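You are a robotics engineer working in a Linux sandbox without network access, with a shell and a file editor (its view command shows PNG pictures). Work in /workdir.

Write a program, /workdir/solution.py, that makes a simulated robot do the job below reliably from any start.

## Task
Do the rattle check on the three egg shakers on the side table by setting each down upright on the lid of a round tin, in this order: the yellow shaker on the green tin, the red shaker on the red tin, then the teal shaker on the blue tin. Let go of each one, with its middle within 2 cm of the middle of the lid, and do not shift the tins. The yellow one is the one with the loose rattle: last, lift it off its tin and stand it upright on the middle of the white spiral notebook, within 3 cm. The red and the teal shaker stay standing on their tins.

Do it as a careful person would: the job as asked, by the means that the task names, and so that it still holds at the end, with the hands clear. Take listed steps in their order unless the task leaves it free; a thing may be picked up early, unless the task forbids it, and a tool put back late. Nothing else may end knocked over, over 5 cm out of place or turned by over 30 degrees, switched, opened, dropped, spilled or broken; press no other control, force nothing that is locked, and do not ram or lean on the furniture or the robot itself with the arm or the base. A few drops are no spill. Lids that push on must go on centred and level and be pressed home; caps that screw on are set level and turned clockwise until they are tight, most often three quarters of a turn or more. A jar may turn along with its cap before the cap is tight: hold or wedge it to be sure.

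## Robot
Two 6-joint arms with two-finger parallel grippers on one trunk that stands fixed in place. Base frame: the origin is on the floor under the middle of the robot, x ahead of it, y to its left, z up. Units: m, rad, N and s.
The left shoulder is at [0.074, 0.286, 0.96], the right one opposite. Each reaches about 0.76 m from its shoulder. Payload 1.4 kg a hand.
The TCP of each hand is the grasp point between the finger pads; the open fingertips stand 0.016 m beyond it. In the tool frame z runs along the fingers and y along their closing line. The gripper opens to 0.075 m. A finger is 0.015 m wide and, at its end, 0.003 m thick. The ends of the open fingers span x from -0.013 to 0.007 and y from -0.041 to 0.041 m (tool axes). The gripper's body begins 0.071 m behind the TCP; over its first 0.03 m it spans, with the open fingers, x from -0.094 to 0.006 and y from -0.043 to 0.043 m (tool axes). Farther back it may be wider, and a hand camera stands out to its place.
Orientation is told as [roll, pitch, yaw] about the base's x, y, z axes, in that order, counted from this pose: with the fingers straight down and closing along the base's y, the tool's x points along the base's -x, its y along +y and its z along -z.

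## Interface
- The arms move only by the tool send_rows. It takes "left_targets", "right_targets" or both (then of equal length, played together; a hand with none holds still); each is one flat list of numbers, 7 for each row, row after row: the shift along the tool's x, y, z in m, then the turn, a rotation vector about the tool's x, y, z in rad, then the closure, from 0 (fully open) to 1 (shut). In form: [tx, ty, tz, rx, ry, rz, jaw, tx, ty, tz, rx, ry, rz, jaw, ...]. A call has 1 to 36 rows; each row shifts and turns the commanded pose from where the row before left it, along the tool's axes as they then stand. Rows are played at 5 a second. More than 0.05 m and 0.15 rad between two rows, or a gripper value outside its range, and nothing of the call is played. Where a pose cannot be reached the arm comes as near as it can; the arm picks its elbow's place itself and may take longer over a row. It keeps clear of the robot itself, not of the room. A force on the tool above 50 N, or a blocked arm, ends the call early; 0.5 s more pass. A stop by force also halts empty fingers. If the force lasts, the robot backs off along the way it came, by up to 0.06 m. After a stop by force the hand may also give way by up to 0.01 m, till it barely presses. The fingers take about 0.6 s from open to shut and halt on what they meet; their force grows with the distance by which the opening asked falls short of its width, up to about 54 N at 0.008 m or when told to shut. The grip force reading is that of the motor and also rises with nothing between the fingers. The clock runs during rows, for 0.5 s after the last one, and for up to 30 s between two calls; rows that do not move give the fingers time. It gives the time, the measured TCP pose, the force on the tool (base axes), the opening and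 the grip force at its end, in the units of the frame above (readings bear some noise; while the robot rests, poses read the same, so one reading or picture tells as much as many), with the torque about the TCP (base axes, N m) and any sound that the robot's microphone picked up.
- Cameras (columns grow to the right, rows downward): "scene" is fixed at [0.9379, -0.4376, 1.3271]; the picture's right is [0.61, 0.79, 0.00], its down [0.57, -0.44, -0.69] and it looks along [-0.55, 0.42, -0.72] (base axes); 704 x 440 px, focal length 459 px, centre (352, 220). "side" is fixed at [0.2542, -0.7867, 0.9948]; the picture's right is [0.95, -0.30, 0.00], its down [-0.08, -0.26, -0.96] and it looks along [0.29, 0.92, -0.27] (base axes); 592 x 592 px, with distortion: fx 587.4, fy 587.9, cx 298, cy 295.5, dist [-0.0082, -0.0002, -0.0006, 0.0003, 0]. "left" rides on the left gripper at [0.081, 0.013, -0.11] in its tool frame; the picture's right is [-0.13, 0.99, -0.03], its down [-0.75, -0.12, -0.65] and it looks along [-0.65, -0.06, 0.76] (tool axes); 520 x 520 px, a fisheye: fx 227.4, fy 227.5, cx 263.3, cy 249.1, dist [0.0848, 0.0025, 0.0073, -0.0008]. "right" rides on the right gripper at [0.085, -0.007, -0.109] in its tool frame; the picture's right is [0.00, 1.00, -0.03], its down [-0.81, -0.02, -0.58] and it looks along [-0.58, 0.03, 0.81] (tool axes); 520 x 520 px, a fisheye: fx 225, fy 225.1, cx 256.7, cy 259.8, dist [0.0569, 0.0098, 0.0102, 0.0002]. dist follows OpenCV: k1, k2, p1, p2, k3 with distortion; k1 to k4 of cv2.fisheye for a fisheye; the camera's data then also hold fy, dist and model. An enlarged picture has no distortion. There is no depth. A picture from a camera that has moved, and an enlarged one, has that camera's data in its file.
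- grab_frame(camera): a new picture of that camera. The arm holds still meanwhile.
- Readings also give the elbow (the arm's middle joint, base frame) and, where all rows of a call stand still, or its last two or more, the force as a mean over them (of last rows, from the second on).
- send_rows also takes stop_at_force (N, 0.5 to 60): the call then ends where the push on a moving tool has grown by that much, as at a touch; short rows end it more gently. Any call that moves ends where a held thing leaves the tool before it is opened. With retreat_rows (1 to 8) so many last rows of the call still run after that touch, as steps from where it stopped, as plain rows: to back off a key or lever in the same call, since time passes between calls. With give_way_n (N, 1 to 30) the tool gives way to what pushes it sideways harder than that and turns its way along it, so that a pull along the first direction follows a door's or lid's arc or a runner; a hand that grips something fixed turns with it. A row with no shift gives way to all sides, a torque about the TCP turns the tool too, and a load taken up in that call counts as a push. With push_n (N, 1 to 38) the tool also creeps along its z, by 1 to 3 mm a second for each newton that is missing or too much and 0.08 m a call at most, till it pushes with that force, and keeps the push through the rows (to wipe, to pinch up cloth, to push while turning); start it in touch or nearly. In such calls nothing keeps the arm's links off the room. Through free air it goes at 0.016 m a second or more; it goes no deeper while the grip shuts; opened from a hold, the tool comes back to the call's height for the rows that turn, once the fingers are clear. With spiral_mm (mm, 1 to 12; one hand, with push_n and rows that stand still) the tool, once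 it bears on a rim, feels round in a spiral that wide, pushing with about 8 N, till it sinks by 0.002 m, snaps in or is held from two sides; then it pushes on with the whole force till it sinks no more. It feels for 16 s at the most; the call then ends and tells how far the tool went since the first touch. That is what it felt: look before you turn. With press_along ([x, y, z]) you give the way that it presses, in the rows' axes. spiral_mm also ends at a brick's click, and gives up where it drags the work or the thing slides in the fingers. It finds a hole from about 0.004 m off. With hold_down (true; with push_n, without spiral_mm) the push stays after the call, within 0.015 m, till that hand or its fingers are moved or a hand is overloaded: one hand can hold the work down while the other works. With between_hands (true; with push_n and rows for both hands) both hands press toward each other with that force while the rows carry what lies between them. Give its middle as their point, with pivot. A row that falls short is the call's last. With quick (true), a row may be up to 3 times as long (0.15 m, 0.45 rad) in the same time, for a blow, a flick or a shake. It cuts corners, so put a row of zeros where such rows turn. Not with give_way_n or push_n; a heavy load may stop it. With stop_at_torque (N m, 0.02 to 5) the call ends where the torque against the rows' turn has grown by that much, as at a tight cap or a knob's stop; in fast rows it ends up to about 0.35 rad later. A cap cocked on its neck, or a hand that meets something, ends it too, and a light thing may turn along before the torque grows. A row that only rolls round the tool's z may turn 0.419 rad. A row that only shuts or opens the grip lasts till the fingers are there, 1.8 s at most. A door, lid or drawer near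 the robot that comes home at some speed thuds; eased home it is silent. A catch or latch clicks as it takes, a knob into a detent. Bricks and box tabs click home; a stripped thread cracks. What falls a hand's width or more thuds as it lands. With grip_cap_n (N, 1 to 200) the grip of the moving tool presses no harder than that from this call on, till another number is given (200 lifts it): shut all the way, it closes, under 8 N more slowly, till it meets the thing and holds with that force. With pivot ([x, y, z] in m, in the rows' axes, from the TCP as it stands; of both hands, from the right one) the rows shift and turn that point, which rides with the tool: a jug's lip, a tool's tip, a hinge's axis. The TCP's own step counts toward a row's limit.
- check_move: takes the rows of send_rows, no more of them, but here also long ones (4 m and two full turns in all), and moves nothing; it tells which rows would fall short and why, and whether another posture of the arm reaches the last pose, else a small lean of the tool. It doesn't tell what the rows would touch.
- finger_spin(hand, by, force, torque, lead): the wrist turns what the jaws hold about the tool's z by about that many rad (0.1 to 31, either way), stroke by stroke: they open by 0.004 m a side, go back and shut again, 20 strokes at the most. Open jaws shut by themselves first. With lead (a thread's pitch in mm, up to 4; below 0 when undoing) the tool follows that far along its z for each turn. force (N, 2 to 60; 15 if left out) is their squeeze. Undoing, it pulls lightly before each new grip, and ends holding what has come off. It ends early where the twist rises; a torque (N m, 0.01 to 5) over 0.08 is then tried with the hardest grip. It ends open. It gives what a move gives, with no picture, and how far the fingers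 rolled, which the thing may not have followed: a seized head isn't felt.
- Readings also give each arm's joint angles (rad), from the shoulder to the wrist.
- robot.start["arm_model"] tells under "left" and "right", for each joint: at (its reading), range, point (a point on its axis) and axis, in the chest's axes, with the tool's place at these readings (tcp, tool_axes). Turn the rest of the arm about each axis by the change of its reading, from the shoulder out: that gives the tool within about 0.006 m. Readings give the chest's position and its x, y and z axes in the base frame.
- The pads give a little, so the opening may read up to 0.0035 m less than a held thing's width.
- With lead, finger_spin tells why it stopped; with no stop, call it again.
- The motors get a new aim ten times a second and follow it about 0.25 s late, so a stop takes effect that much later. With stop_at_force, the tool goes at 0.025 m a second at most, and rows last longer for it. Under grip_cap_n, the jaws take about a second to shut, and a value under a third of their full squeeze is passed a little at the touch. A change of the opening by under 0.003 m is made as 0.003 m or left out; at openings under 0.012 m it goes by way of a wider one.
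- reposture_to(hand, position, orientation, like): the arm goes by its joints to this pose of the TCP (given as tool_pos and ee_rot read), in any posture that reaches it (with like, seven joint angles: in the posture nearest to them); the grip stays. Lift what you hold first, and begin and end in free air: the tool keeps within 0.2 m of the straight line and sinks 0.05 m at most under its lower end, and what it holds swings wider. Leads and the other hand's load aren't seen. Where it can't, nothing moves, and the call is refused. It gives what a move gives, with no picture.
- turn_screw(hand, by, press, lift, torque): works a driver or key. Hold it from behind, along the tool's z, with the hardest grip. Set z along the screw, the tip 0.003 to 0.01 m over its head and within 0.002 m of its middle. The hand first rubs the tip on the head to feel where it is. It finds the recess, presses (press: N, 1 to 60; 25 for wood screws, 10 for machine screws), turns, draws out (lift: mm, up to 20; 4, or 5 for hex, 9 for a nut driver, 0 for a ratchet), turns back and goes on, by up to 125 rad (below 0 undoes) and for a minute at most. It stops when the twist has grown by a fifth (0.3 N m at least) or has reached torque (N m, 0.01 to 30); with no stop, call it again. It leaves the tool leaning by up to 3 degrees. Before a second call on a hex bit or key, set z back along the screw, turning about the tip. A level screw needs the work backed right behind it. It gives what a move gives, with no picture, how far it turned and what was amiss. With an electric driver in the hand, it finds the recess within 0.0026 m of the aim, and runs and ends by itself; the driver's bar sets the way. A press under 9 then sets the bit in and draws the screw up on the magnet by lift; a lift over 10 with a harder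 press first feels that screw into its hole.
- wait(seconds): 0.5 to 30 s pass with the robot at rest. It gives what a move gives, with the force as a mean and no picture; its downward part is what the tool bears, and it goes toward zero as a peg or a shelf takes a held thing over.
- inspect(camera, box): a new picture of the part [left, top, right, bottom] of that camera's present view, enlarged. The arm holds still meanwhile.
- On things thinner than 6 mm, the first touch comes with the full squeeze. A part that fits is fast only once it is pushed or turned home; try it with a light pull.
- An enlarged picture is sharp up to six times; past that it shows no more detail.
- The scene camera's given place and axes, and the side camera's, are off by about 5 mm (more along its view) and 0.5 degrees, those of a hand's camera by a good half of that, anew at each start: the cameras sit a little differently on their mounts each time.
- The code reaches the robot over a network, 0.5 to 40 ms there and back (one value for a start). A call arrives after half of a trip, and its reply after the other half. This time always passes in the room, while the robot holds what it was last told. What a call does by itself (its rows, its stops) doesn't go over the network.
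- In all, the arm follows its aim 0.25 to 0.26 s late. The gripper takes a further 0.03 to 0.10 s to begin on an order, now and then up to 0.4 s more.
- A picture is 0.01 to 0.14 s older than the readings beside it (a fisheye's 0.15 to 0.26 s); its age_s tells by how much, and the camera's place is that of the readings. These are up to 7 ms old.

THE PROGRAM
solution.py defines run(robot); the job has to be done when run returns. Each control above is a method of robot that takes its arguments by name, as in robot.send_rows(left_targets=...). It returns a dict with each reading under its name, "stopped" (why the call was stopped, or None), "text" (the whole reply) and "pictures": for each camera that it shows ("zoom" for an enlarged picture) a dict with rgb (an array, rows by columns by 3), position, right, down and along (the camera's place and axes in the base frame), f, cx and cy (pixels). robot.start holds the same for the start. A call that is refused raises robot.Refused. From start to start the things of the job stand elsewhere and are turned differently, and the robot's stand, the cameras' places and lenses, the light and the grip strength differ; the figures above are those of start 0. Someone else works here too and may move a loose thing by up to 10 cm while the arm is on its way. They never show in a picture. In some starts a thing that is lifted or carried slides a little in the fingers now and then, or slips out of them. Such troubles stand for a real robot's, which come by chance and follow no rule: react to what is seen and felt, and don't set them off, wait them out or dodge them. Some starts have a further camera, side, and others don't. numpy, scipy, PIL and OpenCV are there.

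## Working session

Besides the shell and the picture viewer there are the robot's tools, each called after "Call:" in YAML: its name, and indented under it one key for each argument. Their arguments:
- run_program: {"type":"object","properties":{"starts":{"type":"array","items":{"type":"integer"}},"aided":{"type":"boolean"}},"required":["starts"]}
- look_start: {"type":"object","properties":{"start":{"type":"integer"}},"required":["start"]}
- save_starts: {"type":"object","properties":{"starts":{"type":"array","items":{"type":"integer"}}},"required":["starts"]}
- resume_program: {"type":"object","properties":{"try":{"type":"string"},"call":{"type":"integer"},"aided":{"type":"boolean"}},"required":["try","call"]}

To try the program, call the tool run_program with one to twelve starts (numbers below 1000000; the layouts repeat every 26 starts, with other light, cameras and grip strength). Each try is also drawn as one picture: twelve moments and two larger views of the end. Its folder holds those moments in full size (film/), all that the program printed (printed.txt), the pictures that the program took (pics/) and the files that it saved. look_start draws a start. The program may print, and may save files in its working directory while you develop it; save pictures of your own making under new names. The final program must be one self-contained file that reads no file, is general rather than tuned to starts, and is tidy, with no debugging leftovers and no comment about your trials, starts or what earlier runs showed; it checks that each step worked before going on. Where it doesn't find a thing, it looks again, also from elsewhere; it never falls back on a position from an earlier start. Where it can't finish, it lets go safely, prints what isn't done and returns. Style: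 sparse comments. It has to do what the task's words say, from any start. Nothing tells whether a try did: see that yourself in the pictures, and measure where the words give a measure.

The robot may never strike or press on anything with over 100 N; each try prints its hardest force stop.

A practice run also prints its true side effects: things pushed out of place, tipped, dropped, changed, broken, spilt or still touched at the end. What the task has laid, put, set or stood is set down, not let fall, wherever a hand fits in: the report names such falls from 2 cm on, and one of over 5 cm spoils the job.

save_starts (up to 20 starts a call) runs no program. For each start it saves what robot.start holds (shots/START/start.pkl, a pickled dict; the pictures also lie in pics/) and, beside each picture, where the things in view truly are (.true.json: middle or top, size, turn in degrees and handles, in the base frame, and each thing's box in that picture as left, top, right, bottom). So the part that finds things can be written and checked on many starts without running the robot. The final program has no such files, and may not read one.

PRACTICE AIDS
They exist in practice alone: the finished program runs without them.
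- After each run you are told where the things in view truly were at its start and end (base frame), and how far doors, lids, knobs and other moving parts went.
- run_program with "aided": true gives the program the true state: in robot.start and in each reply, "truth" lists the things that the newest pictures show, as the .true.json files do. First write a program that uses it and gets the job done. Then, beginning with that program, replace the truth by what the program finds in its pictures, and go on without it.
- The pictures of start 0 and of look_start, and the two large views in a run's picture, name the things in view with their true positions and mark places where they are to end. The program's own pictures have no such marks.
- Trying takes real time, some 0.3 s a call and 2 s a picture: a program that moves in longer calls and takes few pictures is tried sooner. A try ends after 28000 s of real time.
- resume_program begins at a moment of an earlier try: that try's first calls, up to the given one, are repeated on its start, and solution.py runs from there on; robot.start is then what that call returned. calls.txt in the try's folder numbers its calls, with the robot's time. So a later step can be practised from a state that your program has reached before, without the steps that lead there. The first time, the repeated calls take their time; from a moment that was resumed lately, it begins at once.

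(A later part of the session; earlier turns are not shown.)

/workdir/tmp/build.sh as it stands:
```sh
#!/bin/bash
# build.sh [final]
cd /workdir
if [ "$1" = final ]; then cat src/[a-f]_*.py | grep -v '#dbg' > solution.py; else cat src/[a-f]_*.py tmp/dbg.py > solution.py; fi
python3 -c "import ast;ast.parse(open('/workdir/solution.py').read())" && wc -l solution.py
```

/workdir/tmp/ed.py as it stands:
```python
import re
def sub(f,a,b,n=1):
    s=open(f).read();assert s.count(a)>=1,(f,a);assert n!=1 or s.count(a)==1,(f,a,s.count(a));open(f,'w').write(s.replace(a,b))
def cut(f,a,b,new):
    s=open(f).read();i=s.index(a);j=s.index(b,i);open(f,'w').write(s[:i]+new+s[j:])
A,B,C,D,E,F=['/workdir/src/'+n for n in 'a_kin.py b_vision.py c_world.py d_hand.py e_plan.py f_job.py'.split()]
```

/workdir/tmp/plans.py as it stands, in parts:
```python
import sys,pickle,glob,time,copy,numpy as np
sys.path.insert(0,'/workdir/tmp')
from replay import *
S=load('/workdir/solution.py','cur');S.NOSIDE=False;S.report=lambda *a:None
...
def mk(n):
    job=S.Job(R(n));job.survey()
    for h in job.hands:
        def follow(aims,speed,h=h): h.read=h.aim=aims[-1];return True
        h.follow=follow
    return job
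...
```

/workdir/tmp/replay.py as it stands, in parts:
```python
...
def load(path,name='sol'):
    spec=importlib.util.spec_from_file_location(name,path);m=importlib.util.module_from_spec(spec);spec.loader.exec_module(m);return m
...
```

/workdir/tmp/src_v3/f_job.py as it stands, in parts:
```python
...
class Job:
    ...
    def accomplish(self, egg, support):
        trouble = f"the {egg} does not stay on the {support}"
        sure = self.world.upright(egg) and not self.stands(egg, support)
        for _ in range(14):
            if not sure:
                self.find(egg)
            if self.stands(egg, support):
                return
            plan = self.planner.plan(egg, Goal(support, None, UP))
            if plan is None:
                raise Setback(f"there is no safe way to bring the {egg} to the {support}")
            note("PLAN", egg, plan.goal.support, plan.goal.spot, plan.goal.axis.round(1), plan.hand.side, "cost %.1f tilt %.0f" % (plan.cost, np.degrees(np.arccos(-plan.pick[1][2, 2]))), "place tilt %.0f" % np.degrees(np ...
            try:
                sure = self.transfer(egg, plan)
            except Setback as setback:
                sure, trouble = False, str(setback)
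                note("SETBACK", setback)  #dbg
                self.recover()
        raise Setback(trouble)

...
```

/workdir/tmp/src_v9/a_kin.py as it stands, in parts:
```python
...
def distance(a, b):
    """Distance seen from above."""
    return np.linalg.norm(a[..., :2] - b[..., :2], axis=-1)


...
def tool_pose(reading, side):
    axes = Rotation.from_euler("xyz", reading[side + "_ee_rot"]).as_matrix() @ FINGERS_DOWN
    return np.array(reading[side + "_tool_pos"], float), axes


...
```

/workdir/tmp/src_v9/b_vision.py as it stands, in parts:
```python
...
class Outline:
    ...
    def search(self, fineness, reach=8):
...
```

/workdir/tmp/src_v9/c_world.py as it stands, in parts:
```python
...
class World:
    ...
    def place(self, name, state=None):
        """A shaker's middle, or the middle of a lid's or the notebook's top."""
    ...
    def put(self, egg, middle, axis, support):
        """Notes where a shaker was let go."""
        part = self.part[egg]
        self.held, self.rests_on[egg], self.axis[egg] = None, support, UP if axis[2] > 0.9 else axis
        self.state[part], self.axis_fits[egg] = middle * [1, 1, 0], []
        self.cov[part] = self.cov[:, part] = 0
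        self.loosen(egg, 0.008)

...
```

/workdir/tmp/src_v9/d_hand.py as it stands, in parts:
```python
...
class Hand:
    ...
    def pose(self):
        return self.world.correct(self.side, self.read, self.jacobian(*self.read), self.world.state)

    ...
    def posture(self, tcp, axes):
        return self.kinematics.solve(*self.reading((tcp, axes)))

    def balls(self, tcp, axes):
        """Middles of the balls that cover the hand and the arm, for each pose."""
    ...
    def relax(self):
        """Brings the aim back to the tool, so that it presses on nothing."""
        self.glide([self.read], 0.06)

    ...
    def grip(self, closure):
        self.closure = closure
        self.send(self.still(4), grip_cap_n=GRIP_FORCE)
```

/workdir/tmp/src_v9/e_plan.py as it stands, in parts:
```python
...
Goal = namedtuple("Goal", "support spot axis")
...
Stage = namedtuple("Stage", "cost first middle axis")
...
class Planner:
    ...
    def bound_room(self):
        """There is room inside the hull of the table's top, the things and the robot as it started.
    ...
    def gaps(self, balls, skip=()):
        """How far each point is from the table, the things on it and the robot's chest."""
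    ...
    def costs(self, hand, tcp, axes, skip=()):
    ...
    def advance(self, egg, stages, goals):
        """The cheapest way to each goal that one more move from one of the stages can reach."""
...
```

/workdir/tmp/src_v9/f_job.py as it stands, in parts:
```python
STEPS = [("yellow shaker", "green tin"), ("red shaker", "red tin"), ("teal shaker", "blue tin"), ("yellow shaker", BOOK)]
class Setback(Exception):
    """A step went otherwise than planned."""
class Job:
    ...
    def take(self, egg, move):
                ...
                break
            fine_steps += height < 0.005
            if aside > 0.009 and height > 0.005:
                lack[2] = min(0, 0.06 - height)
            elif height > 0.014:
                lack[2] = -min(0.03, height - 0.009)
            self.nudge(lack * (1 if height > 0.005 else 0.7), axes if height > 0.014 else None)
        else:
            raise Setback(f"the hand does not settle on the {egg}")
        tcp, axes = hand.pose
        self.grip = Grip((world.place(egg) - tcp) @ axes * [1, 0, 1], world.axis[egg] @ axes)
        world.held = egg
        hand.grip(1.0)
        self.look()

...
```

```bash
cd /workdir && cat > tmp/brk.py <<'E'
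import sys;sys.path.insert(0,'/workdir/tmp')
from plans import *
np.set_printoptions(precision=1,suppress=True,linewidth=200)
def brk(P,hand,pose,egg):
    tcp,axes=pose[0][None],pose[1][None];sf=S.shortfall
    arm=hand.posture(tcp,axes);balls=hand.balls(tcp,axes);gap=P.gaps(balls,[egg])-hand.radii
    n=2*len(S.FINGER_BALLS);fingers,rest=gap[:,:n].min(1),gap[:,n:].min(1)
    B=(balls[...,:2]@P.bounds[:,:2].T+hand.radii[:,None]);beyond=B.max(1)+P.bounds[:,2];k=beyond[0].argmax()
    return f"total {P.costs(hand,tcp,axes,[egg])[0]:.1f} rest {rest[0]*1000:.0f}({8*sf(rest,.035)[0]**3+80*sf(rest,.008)[0]**2:.1f}) fing {fingers[0]*1000:.0f}({3*sf(fingers,.01)[0]**2:.1f}) beyond {beyond.max()*1000:.0f} ball {B[0,:,k].argmax()} wall {P.wall[k]} ({(max(beyond.max()+.015,0)/.016)**3:.1f}) spare {arm['spare_reach'][0]*1000:.1f} ({2*sf(arm['spare_reach'],.016)[0]**2:.1f}) ang {arm['spare_angle'][0]:.2f} j5 {arm['joints'][0,4]-np.pi/2:.2f} j6 {arm['joints'][0,5]:.2f}"
for n in map(int,sys.argv[2:]):
    job=mk(n);w=job.world;egg,sup=S.STEPS[int(sys.argv[1])]
    for e,s in S.STEPS[:int(sys.argv[1])]: w.put(e,w.place(s),S.UP,s)
    for hands in (job.hands[:1],job.hands[1:]):
        job.planner.hands=hands;job.planner.bound_room()
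        r=job.planner.advance(egg,[S.Stage(0.,None,w.place(egg),S.UP)],[S.Goal(sup,None,S.UP)])
        if not r: print(n,hands[0].side,'none');continue
        m=r[0].first;mid=m.place[0]+m.place[1]@m.grip.middle;ax=m.place[1]@m.grip.axis
        print(n,m.hand.side,'cost %.1f'%(r[0].cost-8),'short %.1f'%(S.distance(mid-ax*.028,w.place(sup))*1000),'lean %.0f'%np.degrees(np.arccos(ax[2])),m.grip.middle*1000)
        print('   pick ',brk(job.planner,m.hand,m.pick,egg));print('   place',brk(job.planner,m.hand,m.place,egg))
E
python3 tmp/brk.py 2 41 93 88 114 49; python3 tmp/brk.py 1 49 101
```

```text
41 left cost 6.6 short 8.0 lean 3 [-2.6  0.   5.5]
   pick  total 1.4 rest 19(0.8) fing 6(0.5) beyond -59 ball 7 wall True (0.0) spare 124.2 (0.0) ang 0.85 j5 -0.02 j6 -0.06
   place total 2.2 rest 17(1.0) fing 18(0.0) beyond -67 ball 7 wall True (0.0) spare 3.5 (1.2) ang 0.38 j5 0.01 j6 -0.04
41 right none
93 left cost 8.6 short 8.0 lean 6 [-2.5  0.   5.3]
   pick  total 0.8 rest 21(0.5) fing 7(0.3) beyond -61 ball 7 wall False (0.0) spare 116.3 (0.0) ang 0.85 j5 0.05 j6 0.01
   place total 3.6 rest 13(2.0) fing 18(0.0) beyond -65 ball 7 wall True (0.0) spare 2.0 (1.5) ang 0.35 j5 -0.00 j6 -0.03
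93 right none
88 left cost 9.4 short 11.0 lean 6 [-2.4  0.   5.7]
   pick  total 1.1 rest 17(1.1) fing 16(0.0) beyond -42 ball 7 wall False (0.0) spare 131.7 (0.0) ang 0.78 j5 -0.01 j6 -0.04
   place total 3.1 rest 14(1.6) fing 9(0.0) beyond -32 ball 7 wall True (0.0) spare 2.6 (1.4) ang 0.28 j5 -0.09 j6 -0.08
88 right cost 12.1 short 8.0 lean 6 [-2.1  0.   5.4]
   pick  total 2.2 rest 12(2.2) fing 16(0.0) beyond -70 ball 20 wall False (0.0) spare 16.8 (0.0) ang 0.48 j5 -0.01 j6 -0.00
   place total 5.7 rest 16(1.3) fing 18(0.0) beyond -66 ball 1 wall True (0.0) spare 2.2 (1.5) ang 0.34 j5 -0.01 j6 -0.00
114 left cost 9.4 short 11.0 lean 6 [-2.4  0.   5.7]
   pick  total 1.5 rest 15(1.5) fing 16(0.0) beyond -32 ball 7 wall False (0.0) spare 133.5 (0.0) ang 0.76 j5 -0.01 j6 -0.03
   place total 2.6 rest 15(1.4) fing 10(0.0) beyond -29 ball 7 wall True (0.0) spare 3.8 (1.2) ang 0.29 j5 -0.08 j6 -0.07
114 right cost 11.8 short 11.0 lean 6 [-1.9  0.   5.2]
   pick  total 1.3 rest 16(1.3) fing 16(0.0) beyond -55 ball 20 wall False (0.0) spare 13.1 (0.1) ang 0.46 j5 -0.01 j6 0.01
   place total 5.3 rest 18(0.9) fing 18(0.0) beyond -67 ball 1 wall True (0.0) spare 2.3 (1.5) ang 0.35 j5 -0.01 j6 0.01
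49 left cost 3.9 short 4.0 lean 6 [-5.8  0.   2. ]
   pick  total 0.5 rest 21(0.5) fing 12(0.0) beyond -43 ball 7 wall True (0.0) spare 92.0 (0.0) ang 0.76 j5 0.01 j6 0.03
   place total 1.2 rest 25(0.2) fing 13(0.0) beyond -9 ball 7 wall True (0.1) spare 4.7 (1.0) ang 0.36 j5 0.03 j6 0.03
49 right none
49 left none
49 right cost 6.4 short 8.0 lean 3 [-2.4  0.   5.7]
   pick  total 0.7 rest 19(0.7) fing 16(0.0) beyond -91 ball 14 wall False (0.0) spare 49.3 (0.0) ang 0.60 j5 -0.01 j6 -0.08
   place total 2.7 rest 15(1.4) fing 6(0.4) beyond -117 ball 1 wall False (0.0) spare 5.4 (0.9) ang 0.36 j5 0.00 j6 -0.07
101 left none
101 right cost 6.2 short 8.0 lean 3 [-2.3  0.   5.5]
   pick  total 0.9 rest 18(0.9) fing 16(0.0) beyond -80 ball 14 wall False (0.0) spare 45.4 (0.0) ang 0.62 j5 0.01 j6 -0.07
   place total 2.4 rest 18(1.0) fing 9(0.0) beyond -129 ball 1 wall False (0.0) spare 2.5 (1.4) ang 0.35 j5 0.02 j6 -0.06
```

```bash
cd /workdir && for s in 41 93 114; do awk '/PLAN teal/,/DONE \(.teal/' runs/022_start$s/notes.txt | grep -vE "route|book|axis" | cut -c1-190 | tail -n +8; echo; done
```

```text
  [57 t71.7] look ts?,ys z38 off [ 1.  9. -2.] dh1.0 sc 1.068 1.071 | egg [0.597, 0.135, 0.648] tilt 0 up 0.0
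   take lack [ 5.3 -2.3  4.4] deg [-0.1 -0.1 -0.4]
  [59 t73.0] look ys?,ts? z32 off [ 0.  9. -2.] dh0.9 sc 1.068 1.071 | egg [0.597, 0.135, 0.648] tilt 0 up 0.0
   take lack [ 0.3 -0.3  0.6] deg [ 0.  -0.3 -0.3]
   held 0.75 0.34 [1.1 0.1 3.6] 0.0461
  [61 t76.9] look ys z33 off [ 0.  9. -2.] dh0.9 sc 1.068 1.071 | egg [0.597, 0.135, 0.648] tilt 0 up 0.0 est-true [0.1 4.2 0.8] esttilt 1
   held 0.84 0.52 [1.1 0.1 3.6] 0.0461
  [63 t81.0] look ys,gt?,bt z87 off [ 3.  8. -5.] dh0.5 sc 1.068 1.070 | egg [0.696, 0.021, 0.702] tilt 2 up 54.0 est-true [2.5 1.3 0.1] esttilt 3
   lower lack [ -1.2   0.1 -29.6] deg [-0.3 -0.2 -0. ]
   held 0.82 0.49 [0.8 0.2 4. ] 0.0461
  [65 t82.7] look ys,gt?,bt? z71 off [ 3.  9. -5.] dh0.4 sc 1.068 1.070 | egg [0.696, 0.021, 0.686] tilt 2 up 38.0 est-true [2.7 0.9 0.3] esttilt 3
   lower lack [ -1.6   0.5 -13.9] deg [-0.   0.1 -0.1]
   sink gap -0.5 sunk 0.1 [0.6915 0.0145 0.68  ] [0.9 1.2 4. ]
   sink gap -0.6 sunk 0.2 [0.692  0.0143 0.6798] [2.8 0.4 6.8]
   held 0.78 0.41 [1.1 0.3 3.9] 0.0461
  [70 t87.1] look ys?,bt? z57 off [ 1.  8. -6.] dh0.1 sc 1.068 1.070 | egg [0.695, 0.02, 0.672] tilt 1 up 24.0 est-true [ 2.6  2.2 -0.3] esttilt 3
   down [12.6 -5.1  0.5] offset [-12.8   5.6   0. ]
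   tips 18.2
  [72 t89.9] look ys?,ts,bt? z57 off [ 1.  9. -6.] dh0.1 sc 1.068 1.070 | egg [0.696, 0.02, 0.672] tilt 0 up 24.0
  [74 t93.2] look ts,ys,gt? z146 off [ 1.  7. -7.] dh-0.5 sc 1.069 1.071 | egg [0.696, 0.02, 0.672] tilt 0 up 24.0
  [76 t93.2] all ts,rs?,ys,gt?,rt,nn z146 off [ 2.  7. -8.] dh-0.5 sc 1.070 1.072 | egg [0.696, 0.02, 0.672] tilt 0 up 24.0
  [76 t93.2] found ts,rs?,ys,gt?,rt,nn z146 off [ 2.  7. -8.] dh-0.5 sc 1.070 1.072 | egg [0.696, 0.02, 0.672] tilt 0 est tilt 0 on blue tin err [ 1.5  2.4 -0.9] up 24.0
DONE ('teal shaker', 'blue tin')

  [60 t76.8] look ts z39 off [-0.  7. -2.] dh-0.2 sc 1.069 1.075 | egg [0.597, 0.135, 0.648] tilt 0 up 0.0
   take lack [ 4.9 -1.3  5.3] deg [-0.1  0.1  0.1]
  [62 t78.0] look ts z32 off [-0.  7. -2.] dh-0.2 sc 1.069 1.075 | egg [0.597, 0.135, 0.648] tilt 0 up 0.0
   take lack [ 0.4 -1.2  0.7] deg [-0.1  0.   0.1]
   held 0.75 0.44 [ 3.5 -1.1  2.8] 0.0456
  [64 t81.7] look  z35 off [-0.  7. -2.] dh-0.2 sc 1.069 1.075 | egg [0.597, 0.135, 0.648] tilt 0 up 0.0 est-true [ 2.4  2.6 -0.1] esttilt 1
   held 0.75 0.49 [ 3.2 -1.   3.6] 0.0456
  [66 t85.9] look ys,gt?,bt z107 off [ 2. 12. -4.] dh-0.4 sc 1.068 1.075 | egg [0.698, 0.027, 0.72] tilt 8 up 72.0 est-true [4.6 1.5 0.2] esttilt 9
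   lower lack [ -4.3  -4.2 -47.5] deg [ 0.1  0.1 -1. ]
   held 0.71 0.48 [ 3.1 -1.   3.4] 0.0456
  [68 t87.8] look ys?,bt? z75 off [ 2. 11. -4.] dh-0.3 sc 1.069 1.075 | egg [0.696, 0.024, 0.689] tilt 8 up 41.0 est-true [ 4.8  0.4 -0.3] esttilt 9
   lower lack [ -2.2  -0.5 -15.9] deg [-0.1  0.2 -0. ]
   sink gap 0.6 sunk 0.2 [0.6949 0.0157 0.6817] [2.1 2.7 5.1]
   sink gap 0.4 sunk 1.0 [0.6947 0.0152 0.6807] [3.3 1.6 7.1]
   held 0.7 0.39 [ 3.5 -1.1  3.4] 0.0456
  [73 t92.0] look ys? z60 off [ 2. 11. -4.] dh-0.3 sc 1.069 1.075 | egg [0.693, 0.024, 0.673] tilt 8 up 25.0 est-true [ 4.7  1.1 -0.3] esttilt 9
   down [13.9 -6.8  0. ] offset [-12.8   5.6   0. ]
   tips 21.7
  [75 t94.3] look ys?,ts? z59 off [ 1. 11. -5.] dh-0.4 sc 1.068 1.074 | egg [0.696, 0.022, 0.672] tilt 0 up 24.0
  [77 t97.4] look ts,ys,bt?,gt? z147 off [ 2.  9. -7.] dh-0.9 sc 1.069 1.075 | egg [0.696, 0.022, 0.672] tilt 0 up 24.0
  [80 t97.4] all rs,ys,ts,bt,gt?,rt,nn z147 off [ 1.  9. -8.] dh-1.0 sc 1.071 1.076 | egg [0.696, 0.022, 0.672] tilt 0 up 24.0
  [80 t97.4] found rs,ys,ts,bt,gt?,rt,nn z147 off [ 1.  9. -8.] dh-1.0 sc 1.071 1.076 | egg [0.696, 0.022, 0.672] tilt 0 est tilt 0 on blue tin err [ 4.7  1.2 -1.4] up 24.0
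DONE ('teal shaker', 'blue tin')

   take lack [20.5 -2.  17.1] deg [0.4 0.  0.3]
  [59 t76.7] look ys?,ts? z39 off [-4.  6.  3.] dh-2.7 sc 1.018 1.029 | egg [0.564, 0.111, 0.622] tilt 0 up 0.5
   take lack [ 6.2 -4.   5.6] deg [-0.2  0.  -0.3]
  [61 t78.1] look ys?,ts? z29 off [-5.  7.  2.] dh-2.9 sc 1.019 1.029 | egg [0.564, 0.111, 0.622] tilt 0 up 0.5
   take lack [-1.3 -1.6 -0.3] deg [-0.3 -0.2 -0.3]
   held 0.73 0.36 [-0.2  0.   3.4] 0.0438
  [63 t81.8] look ys? z30 off [-5.  7.  2.] dh-2.9 sc 1.019 1.029 | egg [0.564, 0.113, 0.622] tilt 0 up 0.5 est-true [-1.2  3.8 -3.5] esttilt 1
   held 0.86 0.46 [ 0.2 -0.1  2.9] 0.0438
  [65 t86.0] look ys,gt?,bt z98 off [-3.  6. -0.] dh-3.0 sc 1.019 1.028 | egg [0.68, -0.003, 0.689] tilt 8 up 67.5 est-true [ 0.2  3.  -2.9] esttilt 9
   lower lack [  0.4  -2.9 -43.5] deg [-0.1  0.2 -0.5]
   held 0.84 0.41 [ 0.1 -0.   3.1] 0.0438
  [67 t87.9] look rs?,ys?,gt?,bt? z69 off [-2.  6.  0.] dh-3.2 sc 1.019 1.028 | egg [0.682, -0.007, 0.66] tilt 8 up 38.5 est-true [ 1.1  3.3 -2.7] esttilt 9
   lower lack [ -1.5   0.9 -14.9] deg [-0.1  0.3 -0.5]
   sink gap 1.2 sunk -0.1 [ 0.6793 -0.0064  0.645 ] [1.5 2.4 4.1]
   sink gap 1.3 sunk 0.1 [ 0.6799 -0.0068  0.6449] [3.6 1.3 7. ]
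   sink gap 1.2 sunk 0.2 [ 0.6801 -0.0069  0.6447] [5.3 0.5 9.8]
   held 0.81 0.38 [ 0.2 -0.1  3.1] 0.0438
  [73 t92.9] look ys z54 off [-2.  5. -0.] dh-3.2 sc 1.019 1.028 | egg [0.679, -0.006, 0.646] tilt 8 up 24.5 est-true [ 1.4  3.2 -3.4] esttilt 10
   down [13.6 -6.1 -0.1] offset [-12.6   6.1   0. ]
   tips 17.5
  [75 t94.8] look ts?,ys? z53 off [-3.  6. -1.] dh-3.2 sc 1.019 1.028 | egg [0.682, -0.008, 0.644] tilt 0 up 22.5
  [77 t97.8] look rs?,ts,gt?,ys z151 off [-3.  5. -2.] dh-3.6 sc 1.020 1.028 | egg [0.682, -0.008, 0.644] tilt 0 up 22.5
  [80 t97.8] all rs?,ts,gt?,ys,bt?,rt,nn z151 off [-4.  4. -2.] dh-3.2 sc 1.020 1.028 | egg [0.682, -0.008, 0.644] tilt 0 up 22.5
  [80 t97.8] found rs?,ts,gt?,ys,bt?,rt,nn z151 off [-4.  4. -2.] dh-3.2 sc 1.020 1.028 | egg [0.682, -0.008, 0.644] tilt 0 est tilt 0 on blue tin err [-0.5  2.2 -3. ] up 22.5
DONE ('teal shaker', 'blue tin')
```

```bash
cd /workdir && cat > tmp/gripd.py <<'E'
import sys,glob,re,pickle,numpy as np
sys.path.insert(0,'/workdir');import solution as S
np.set_printoptions(precision=1,suppress=True,linewidth=250)
arr=lambda s:np.array(s.split(),float)
R=[]
for d in sorted(sum([glob.glob('/workdir/runs/'+a+'*') for a in sys.argv[1:]],[])):
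    s,c=pickle.load(open(d+'/rec.pkl','rb'))
    L=open(d+'/notes.txt').read().split('\n')
    for j,l in enumerate(L):
        if l.startswith('PLAN'): plan=l
        if 'take lack' in l and 'held' in L[j+1] and L[j+2].startswith('  ['):
            side=re.search('left|right',plan)[0];want=arr(re.findall(r'\[(.*?)\]',plan)[-1]);lack=arr(re.findall(r'\[(.*?)\]',l)[0]);held=arr(re.findall(r'\[(.*?)\]',L[j+1])[0])
            k=int(re.match(r'  \[(\d+)',L[j-1])[1])
            a=S.tool_pose(c[k-2][2],side);b=S.tool_pose(c[k][2],side)
            e0,e1=[arr(re.search(r'egg \[(.*?)\]',x)[1].replace(',',' ')) for x in (L[j-1],L[j+2])]
            tilt=int(re.search(r'tilt (\d+)',plan)[1])
            R.append((tilt,d[14:],side,want,want+lack,held,held-want-lack,(b[0]-a[0])@a[1]*1000,(e1-e0)@a[1]*1000))
R.sort(key=lambda r:(r[3][2]>4,r[0]))
for r in R:
    if r[0]>44: print(*r[:3],'want',r[3],'pre',r[4],'held',r[5],'diff',r[6],'hand',r[7],'egg',r[8])
for nm,f in (('low',lambda r:r[0]<=44),('high',lambda r:r[0]>44 and r[3][2]<4),('tips',lambda r:r[3][2]>4)):
    X=[r for r in R if f(r)];print(nm,len(X),'pre-want',np.mean([r[4]-r[3] for r in X],0),'diff',np.mean([r[6] for r in X],0),np.std([r[6] for r in X],0),'hand',np.mean([r[7] for r in X],0),'egg',np.mean([r[8] for r in X],0))
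E
python3 tmp/gripd.py 017 020 022
```

```text
46 017_start60 right want [-5.1  0.   2.1] pre [-7.   0.4  2.5] held [-2.4  0.3 -0.6] diff [ 4.6 -0.1 -3.1] hand [-2.9  0.4  1.4] egg [ 0.4  1.3 -0.4]
46 017_start67 right want [-5.6  0.   1.6] pre [-4.3  0.1  1.1] held [-2.4  0.3 -0.8] diff [ 1.9  0.2 -1.9] hand [-1.4 -0.5  0.7] egg [0. 0. 0.]
46 017_start74 left want [-5.3  0.   1.9] pre [-6.1 -0.1  1. ] held [-3.8  0.1 -0.9] diff [ 2.3  0.2 -1.9] hand [-1.8  0.5  1.5] egg [-0.5  1.2  0.6]
46 020_start60 right want [-5.1  0.   2. ] pre [-5.8  1.6  3.5] held [-1.6  0.3  1.2] diff [ 4.2 -1.3 -2.3] hand [-3.2  0.4  1. ] egg [ 0.3 -0.9 -0.2]
46 020_start60 left want [-5.1  0.   2. ] pre [-4.8 -1.   2. ] held [-4.5 -0.3  1.2] diff [ 0.3  0.7 -0.8] hand [ 0.6 -0.2  0.1] egg [0. 0. 0.]
46 020_start74 left want [-5.3  0.   1.9] pre [-3.1 -1.1  1.2] held [-3.1 -0.2  0.6] diff [-0.   0.9 -0.6] hand [-0.3 -0.3  0.6] egg [-1.3  0.5  0. ]
46 022_start100 left want [-5.3  0.   1.9] pre [-5.8 -0.3  1.8] held [-3.3  0.3 -0.3] diff [ 2.5  0.6 -2.1] hand [-2.1  0.4  1.8] egg [ 0.1  1.  -0.2]
46 022_start45 left want [-5.6  0.   1.6] pre [-6.4  0.9  2.9] held [-5.2 -0.2  1.1] diff [ 1.2 -1.1 -1.8] hand [-0.5 -0.2  1.2] egg [0. 0. 0.]
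46 022_start74 left want [-5.3  0.   1.9] pre [-5.8 -0.7  1.8] held [-3.4 -0.  -0.9] diff [ 2.4  0.7 -2.7] hand [-1.1  0.   1.5] egg [ 0.1  1.  -0.2]
46 022_start93 right want [-5.7  0.   1.5] pre [-6.9 -0.6  1.5] held [-2.5  0.5 -0.5] diff [ 4.4  1.1 -2. ] hand [-3.3 -0.7  1.1] egg [0. 0. 0.]
48 017_start52 left want [-5.8  0.   1.7] pre [-8.2  1.4  2.5] held [-4.5 -0.7  1.1] diff [ 3.7 -2.1 -1.4] hand [-3.3 -0.4  1.4] egg [ 0.1 -3.2  0.1]
48 020_start52 left want [-5.7  0.   1.7] pre [-8.4 -0.5  1.5] held [-6.  -0.6  0.1] diff [ 2.4 -0.1 -1.4] hand [-2.2 -0.2  0.6] egg [0. 0. 0.]
48 022_start101 left want [-5.6  0.   1.8] pre [-8.2 -0.8  2.2] held [-3.6 -0.2  1. ] diff [ 4.6  0.6 -1.2] hand [-3.8 -1.3  1. ] egg [0. 0. 0.]
48 022_start41 right want [-5.8  0.   1.7] pre [-6.5  0.8  1.3] held [-5.2  0.4  0.9] diff [ 1.3 -0.4 -0.4] hand [-1.3  0.1  0.3] egg [-0. -1.  0.]
48 022_start86 right want [-5.3  0.   2.2] pre [-7.1  0.2  1.7] held [-3.4  0.3 -0.6] diff [ 3.7  0.1 -2.3] hand [-3.2  0.8  1.3] egg [ 0.5  1.2 -0.5]
48 022_start86 left want [-5.3  0.   2.2] pre [-7.7 -1.   1.6] held [-5.8 -0.4  0.5] diff [ 1.9  0.6 -1.1] hand [-1.4 -0.1  0.6] egg [0. 0. 0.]
50 022_start45 right want [-5.8  0.   2. ] pre [-7.3 -1.   0.6] held [-1.8  0.1 -1.9] diff [ 5.5  1.1 -2.5] hand [-3.8  0.2  0.5] egg [ 0.4  1.3 -0.5]
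54 020_start74 right want [-5.8  0.   2.5] pre [-6.6 -1.5  3.7] held [-9.4  0.2  3.8] diff [-2.8  1.7  0.1] hand [ 2.3 -0.5  0.8] egg [ 0.2  1.4 -0.4]
48 017_start60 left want [-1.7  0.   5.7] pre [-2.2 -1.4  6.4] held [ 2.6 -0.3  4.8] diff [ 4.8  1.1 -1.6] hand [-3.4  0.4  0.9] egg [ 0.3  0.9 -0.3]
48 022_start48 left want [-1.9  0.   5.5] pre [-4.   0.5  6.6] held [-0.8  0.1  4.2] diff [ 3.2 -0.4 -2.4] hand [-1.8 -0.6  1.5] egg [-0.2 -2.   0.4]
50 017_start74 left want [-2.1  0.   5.7] pre [-1.8  0.2  4.8] held [ 0.2 -0.2  2.9] diff [ 2.  -0.4 -1.9] hand [-1.1  0.1  0.7] egg [ 0.2  0.9 -0.3]
50 017_start75 right want [-2.3  0.   5.5] pre [0.6 0.3 5.6] held [3.8 0.6 4.3] diff [ 3.2  0.3 -1.3] hand [-3.1 -0.3  1.1] egg [-0.7 -0.   0.7]
50 017_start75 left want [-2.3  0.   5.5] pre [-2.9  0.1  5.3] held [ 1.1 -0.5  4.1] diff [ 4.  -0.6 -1.2] hand [-3.8 -0.   0.7] egg [0. 0. 0.]
50 020_start75 left want [-2.3  0.   5.5] pre [-2.6 -1.2  6. ] held [-0.4 -0.4  4.5] diff [ 2.2  0.8 -1.5] hand [-2.  -0.   0.9] egg [ 0.2  0.9 -0.3]
50 022_start101 right want [-2.3  0.   5.5] pre [0.3 0.2 6.7] held [2.9 0.5 4.8] diff [ 2.6  0.3 -1.9] hand [-1.5 -1.1  0.7] egg [ 0.1 -1.   0. ]
50 022_start114 left want [-2.3  0.   5.5] pre [-3.6 -1.6  5.2] held [-0.2  0.   3.4] diff [ 3.4  1.6 -1.8] hand [-2.9 -0.1  1.6] egg [ 0.5  1.9 -0.5]
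50 022_start130 left want [-2.4  0.   5.4] pre [-2.5 -1.1  5.2] held [ 0.4 -0.   3.2] diff [ 2.9  1.1 -2. ] hand [-1.7 -0.2  0.8] egg [ 0.2  0.9 -0.3]
50 022_start49 right want [-2.3  0.   5.5] pre [-1.3  0.1  4.8] held [3.2 0.6 2.8] diff [ 4.5  0.5 -2. ] hand [-4.1 -0.5  0.7] egg [0. 0. 0.]
50 022_start93 left want [-2.5  0.   5.3] pre [-2.1 -1.2  6. ] held [ 3.5 -1.1  2.8] diff [ 5.6  0.1 -3.2] hand [-4.2 -0.4  1.5] egg [0. 0. 0.]
52 017_start67 left want [-2.6  0.   5.5] pre [-1.8  0.   5.7] held [1.5 0.1 4. ] diff [ 3.3  0.1 -1.7] hand [-3.  -0.5  1.6] egg [-0.2 -1.   0.2]
52 020_start75 right want [-2.4  0.   5.7] pre [-2.1  1.   6.5] held [0.7 0.6 5.6] diff [ 2.8 -0.4 -0.9] hand [-4.1  0.3  0.8] egg [-1.4 -0.1  0.1]
52 022_start41 left want [-2.6  0.   5.5] pre [-2.3 -0.3  6.1] held [1.1 0.1 3.6] diff [ 3.4  0.4 -2.5] hand [-2.9 -0.6  1.3] egg [0. 0. 0.]
52 022_start49 left want [-2.5  0.   5.6] pre [-2.6 -1.2  5.1] held [2.1 0.3 2.9] diff [ 4.7  1.5 -2.2] hand [-3.4 -0.5  0.9] egg [ 0.2  0.9 -0.3]
54 017_start62 left want [-2.6  0.   5.8] pre [-2.8 -0.8  6. ] held [-0.8 -0.4  4.6] diff [ 2.   0.4 -1.4] hand [-1.9  1.1  1.1] egg [ 0.2  0.9 -0.3]
54 022_start88 left want [-2.6  0.   5.8] pre [-2.6 -0.5  5.8] held [ 0.2 -0.2  4.3] diff [ 2.8  0.3 -1.5] hand [-1.5 -0.2  0.6] egg [ 0.5 -0.4 -0.8]
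low 72 pre-want [-0.1  0.  -0.3] diff [ 2.1  0.2 -1.6] [2.2 0.9 0.9] hand [-1.6  0.1  0.9] egg [ 0.   0.3 -0. ]
high 18 pre-want [-1.  -0.2  0. ] diff [ 2.4  0.2 -1.6] [2.  0.9 0.8] hand [-1.8 -0.1  1. ] egg [ 0.   0.2 -0.1]
tips 17 pre-want [ 0.2 -0.4  0.2] diff [ 3.4  0.4 -1.8] [1.  0.6 0.5] hand [-2.7 -0.2  1. ] egg [-0.   0.2 -0.1]
```

```bash
cd /workdir && sed -i "s/b=S.tool_pose(c\[k\]\[2\],side)/b=S.tool_pose(c[int(re.match(r'  \\\\[(\\\\d+)',L[j+2])[1])-2][2],side)/" tmp/gripd.py && python3 tmp/gripd.py 019; python3 tmp/jlag.py v 022_start93 | grep -B1 " G "
```

```text
46 019_start60 right want [-5.1  0.   2.1] pre [-4.6  1.   2. ] held [-2.9  0.2  0. ] diff [ 1.7 -0.8 -2. ] hand [ 0.1 -0.7 -0.2] egg [ 0.3 -0.9 -0.2]
46 019_start60 left want [-5.1  0.   2.1] pre [-6.  -1.5  3. ] held [-6.  -0.3  3.2] diff [-0.   1.2  0.2] hand [-0.2  0.9 -0.2] egg [ 0.3  0.9 -0.2]
46 019_start67 right want [-5.6  0.   1.6] pre [-6.4  0.1  1. ] held [-7.3  0.3  0.4] diff [-0.9  0.2 -0.6] hand [ 0.7 -1.   0. ] egg [0. 0. 0.]
46 019_start74 left want [-5.3  0.   1.9] pre [-3.4  0.4  1.9] held [-3.1 -0.   1.4] diff [ 0.3 -0.4 -0.5] hand [-0.3 -0.8 -0.3] egg [0. 0. 0.]
50 019_start52 left want [-5.9  0.   1.9] pre [-7.   0.9  2.2] held [-6.  -0.3  0.8] diff [ 1.  -1.2 -1.4] hand [-0.5  0.  -0.3] egg [ 0.1 -1.4 -0.1]
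54 019_start74 right want [-5.8  0.   2.5] pre [-7.8 -1.3  3.2] held [-3.7  0.2  4.3] diff [4.1 1.5 1.1] hand [-5.4  0.8  0.4] egg [ 0.1  1.4 -0.3]
50 019_start75 right want [-2.3  0.   5.5] pre [-0.5  1.   5.2] held [-1.9  0.6  4.1] diff [-1.4 -0.4 -1.1] hand [2.5 0.5 0.2] egg [ 0.1 -1.   0. ]
50 019_start75 left want [-2.3  0.   5.5] pre [-2.6 -1.2  5.3] held [-1.7 -0.3  4.5] diff [ 0.9  0.9 -0.8] hand [-0.1 -0.2 -0.1] egg [ 0.2  0.9 -0.3]
52 019_start67 left want [-2.6  0.   5.5] pre [-2.2 -0.6  5.9] held [-1.6  0.1  5.1] diff [ 0.6  0.7 -0.8] hand [-0.2  1.  -0.1] egg [ 0.2  1.  -0.2]
54 019_start74 right want [6.7 0.  5.4] pre [7.2 0.2 6.4] held [ 3.5 -0.8 11.2] diff [-3.7 -1.   4.8] hand [ 1.   2.8 -1.5] egg [ 0.4  1.3 -0.3]
low 16 pre-want [ 0.1  0.6 -0.2] diff [-0.5 -0.2 -0.6] [1.8 0.9 0.8] hand [ 0.6  0.3 -0. ] egg [ 0.  -0.1 -0.1]
high 6 pre-want [-0.4 -0.1  0.2] diff [ 1.   0.1 -0.5] [1.6 1.  1. ] hand [-0.9 -0.1 -0.1] egg [ 0.1 -0.  -0.1]
tips 4 pre-want [ 0.6 -0.1  0.2] diff [-0.9  0.   0.5] [1.8 0.8 2.5] hand [ 0.8  1.  -0.4] egg [ 0.2  0.6 -0.2]
9 r 3   dz -9 move [ 28. -12. -16.] lag [12. -4. -9.] read-aim [ 0. -0.  4.]
11 r 4 G dz 0 move [0. 0. 0.] lag [ 7.  3. -5.] read-aim [2. 1. 4.]
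--
21 r 3   dz 12 move [-15. -10.   1.] lag [-1.  3. -0.] read-aim [ 1. -1.  1.]
23 r 4 G dz 0 move [0. 0. 0.] lag [-2.  5. -1.] read-aim [ 1. -1.  1.]
--
35 r 3   dz -9 move [ 28. -20.  -9.] lag [ 15.  -7. -10.] read-aim [0. 2. 5.]
37 r 4 G dz 0 move [0. 0. 0.] lag [12.  1. -4.] read-aim [3. 1. 7.]
--
47 r 3   dz 12 move [-13. -13.   5.] lag [ -5.  15. -14.] read-aim [ 0. -1.  0.]
49 r 4 G dz 0 move [0. 0. 0.] lag [ 0.  4. -9.] read-aim [-0. -2.  1.]
--
61 l 2   dz -7 move [ 25. -19.  -6.] lag [ 14. -12.  -6.] read-aim [-1.  1.  3.]
63 l 4 G dz 0 move [0. 0. 0.] lag [12. -4.  3.] read-aim [ 3. -0.  6.]
--
72 l 2   dz 7 move [-20.  19. -10.] lag [ 1. -3.  7.] read-aim [1. 1. 1.]
74 l 4 G dz 0 move [0. 0. 0.] lag [ 0. -3.  8.] read-aim [1. 1. 1.]
--
90 r 2   dz -7 move [ 36. -48.  11.] lag [ 17. -15.   7.] read-aim [1. 3. 6.]
92 r 4 G dz 0 move [0. 0. 0.] lag [11.  0. -2.] read-aim [2. 3. 6.]
--
105 r 2   dz 9 move [-21.   6.  -4.] lag [ 1. -3.  7.] read-aim [1. 0. 0.]
107 r 4 G dz 0 move [0. 0. 0.] lag [ 1. -3.  8.] read-aim [0. 0. 0.]
```

```bash
cd /workdir && python3 - <<'E'
import sys;sys.path.insert(0,'tmp')
from ed import *
sub(F,'''            raise Setback(f"the hand does not settle on the {egg}")
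''','''            raise Setback(f"the hand does not settle on the {egg}")
        hand.relax()
''')
E
tmp/build.sh
```

```text
1669 solution.py
```

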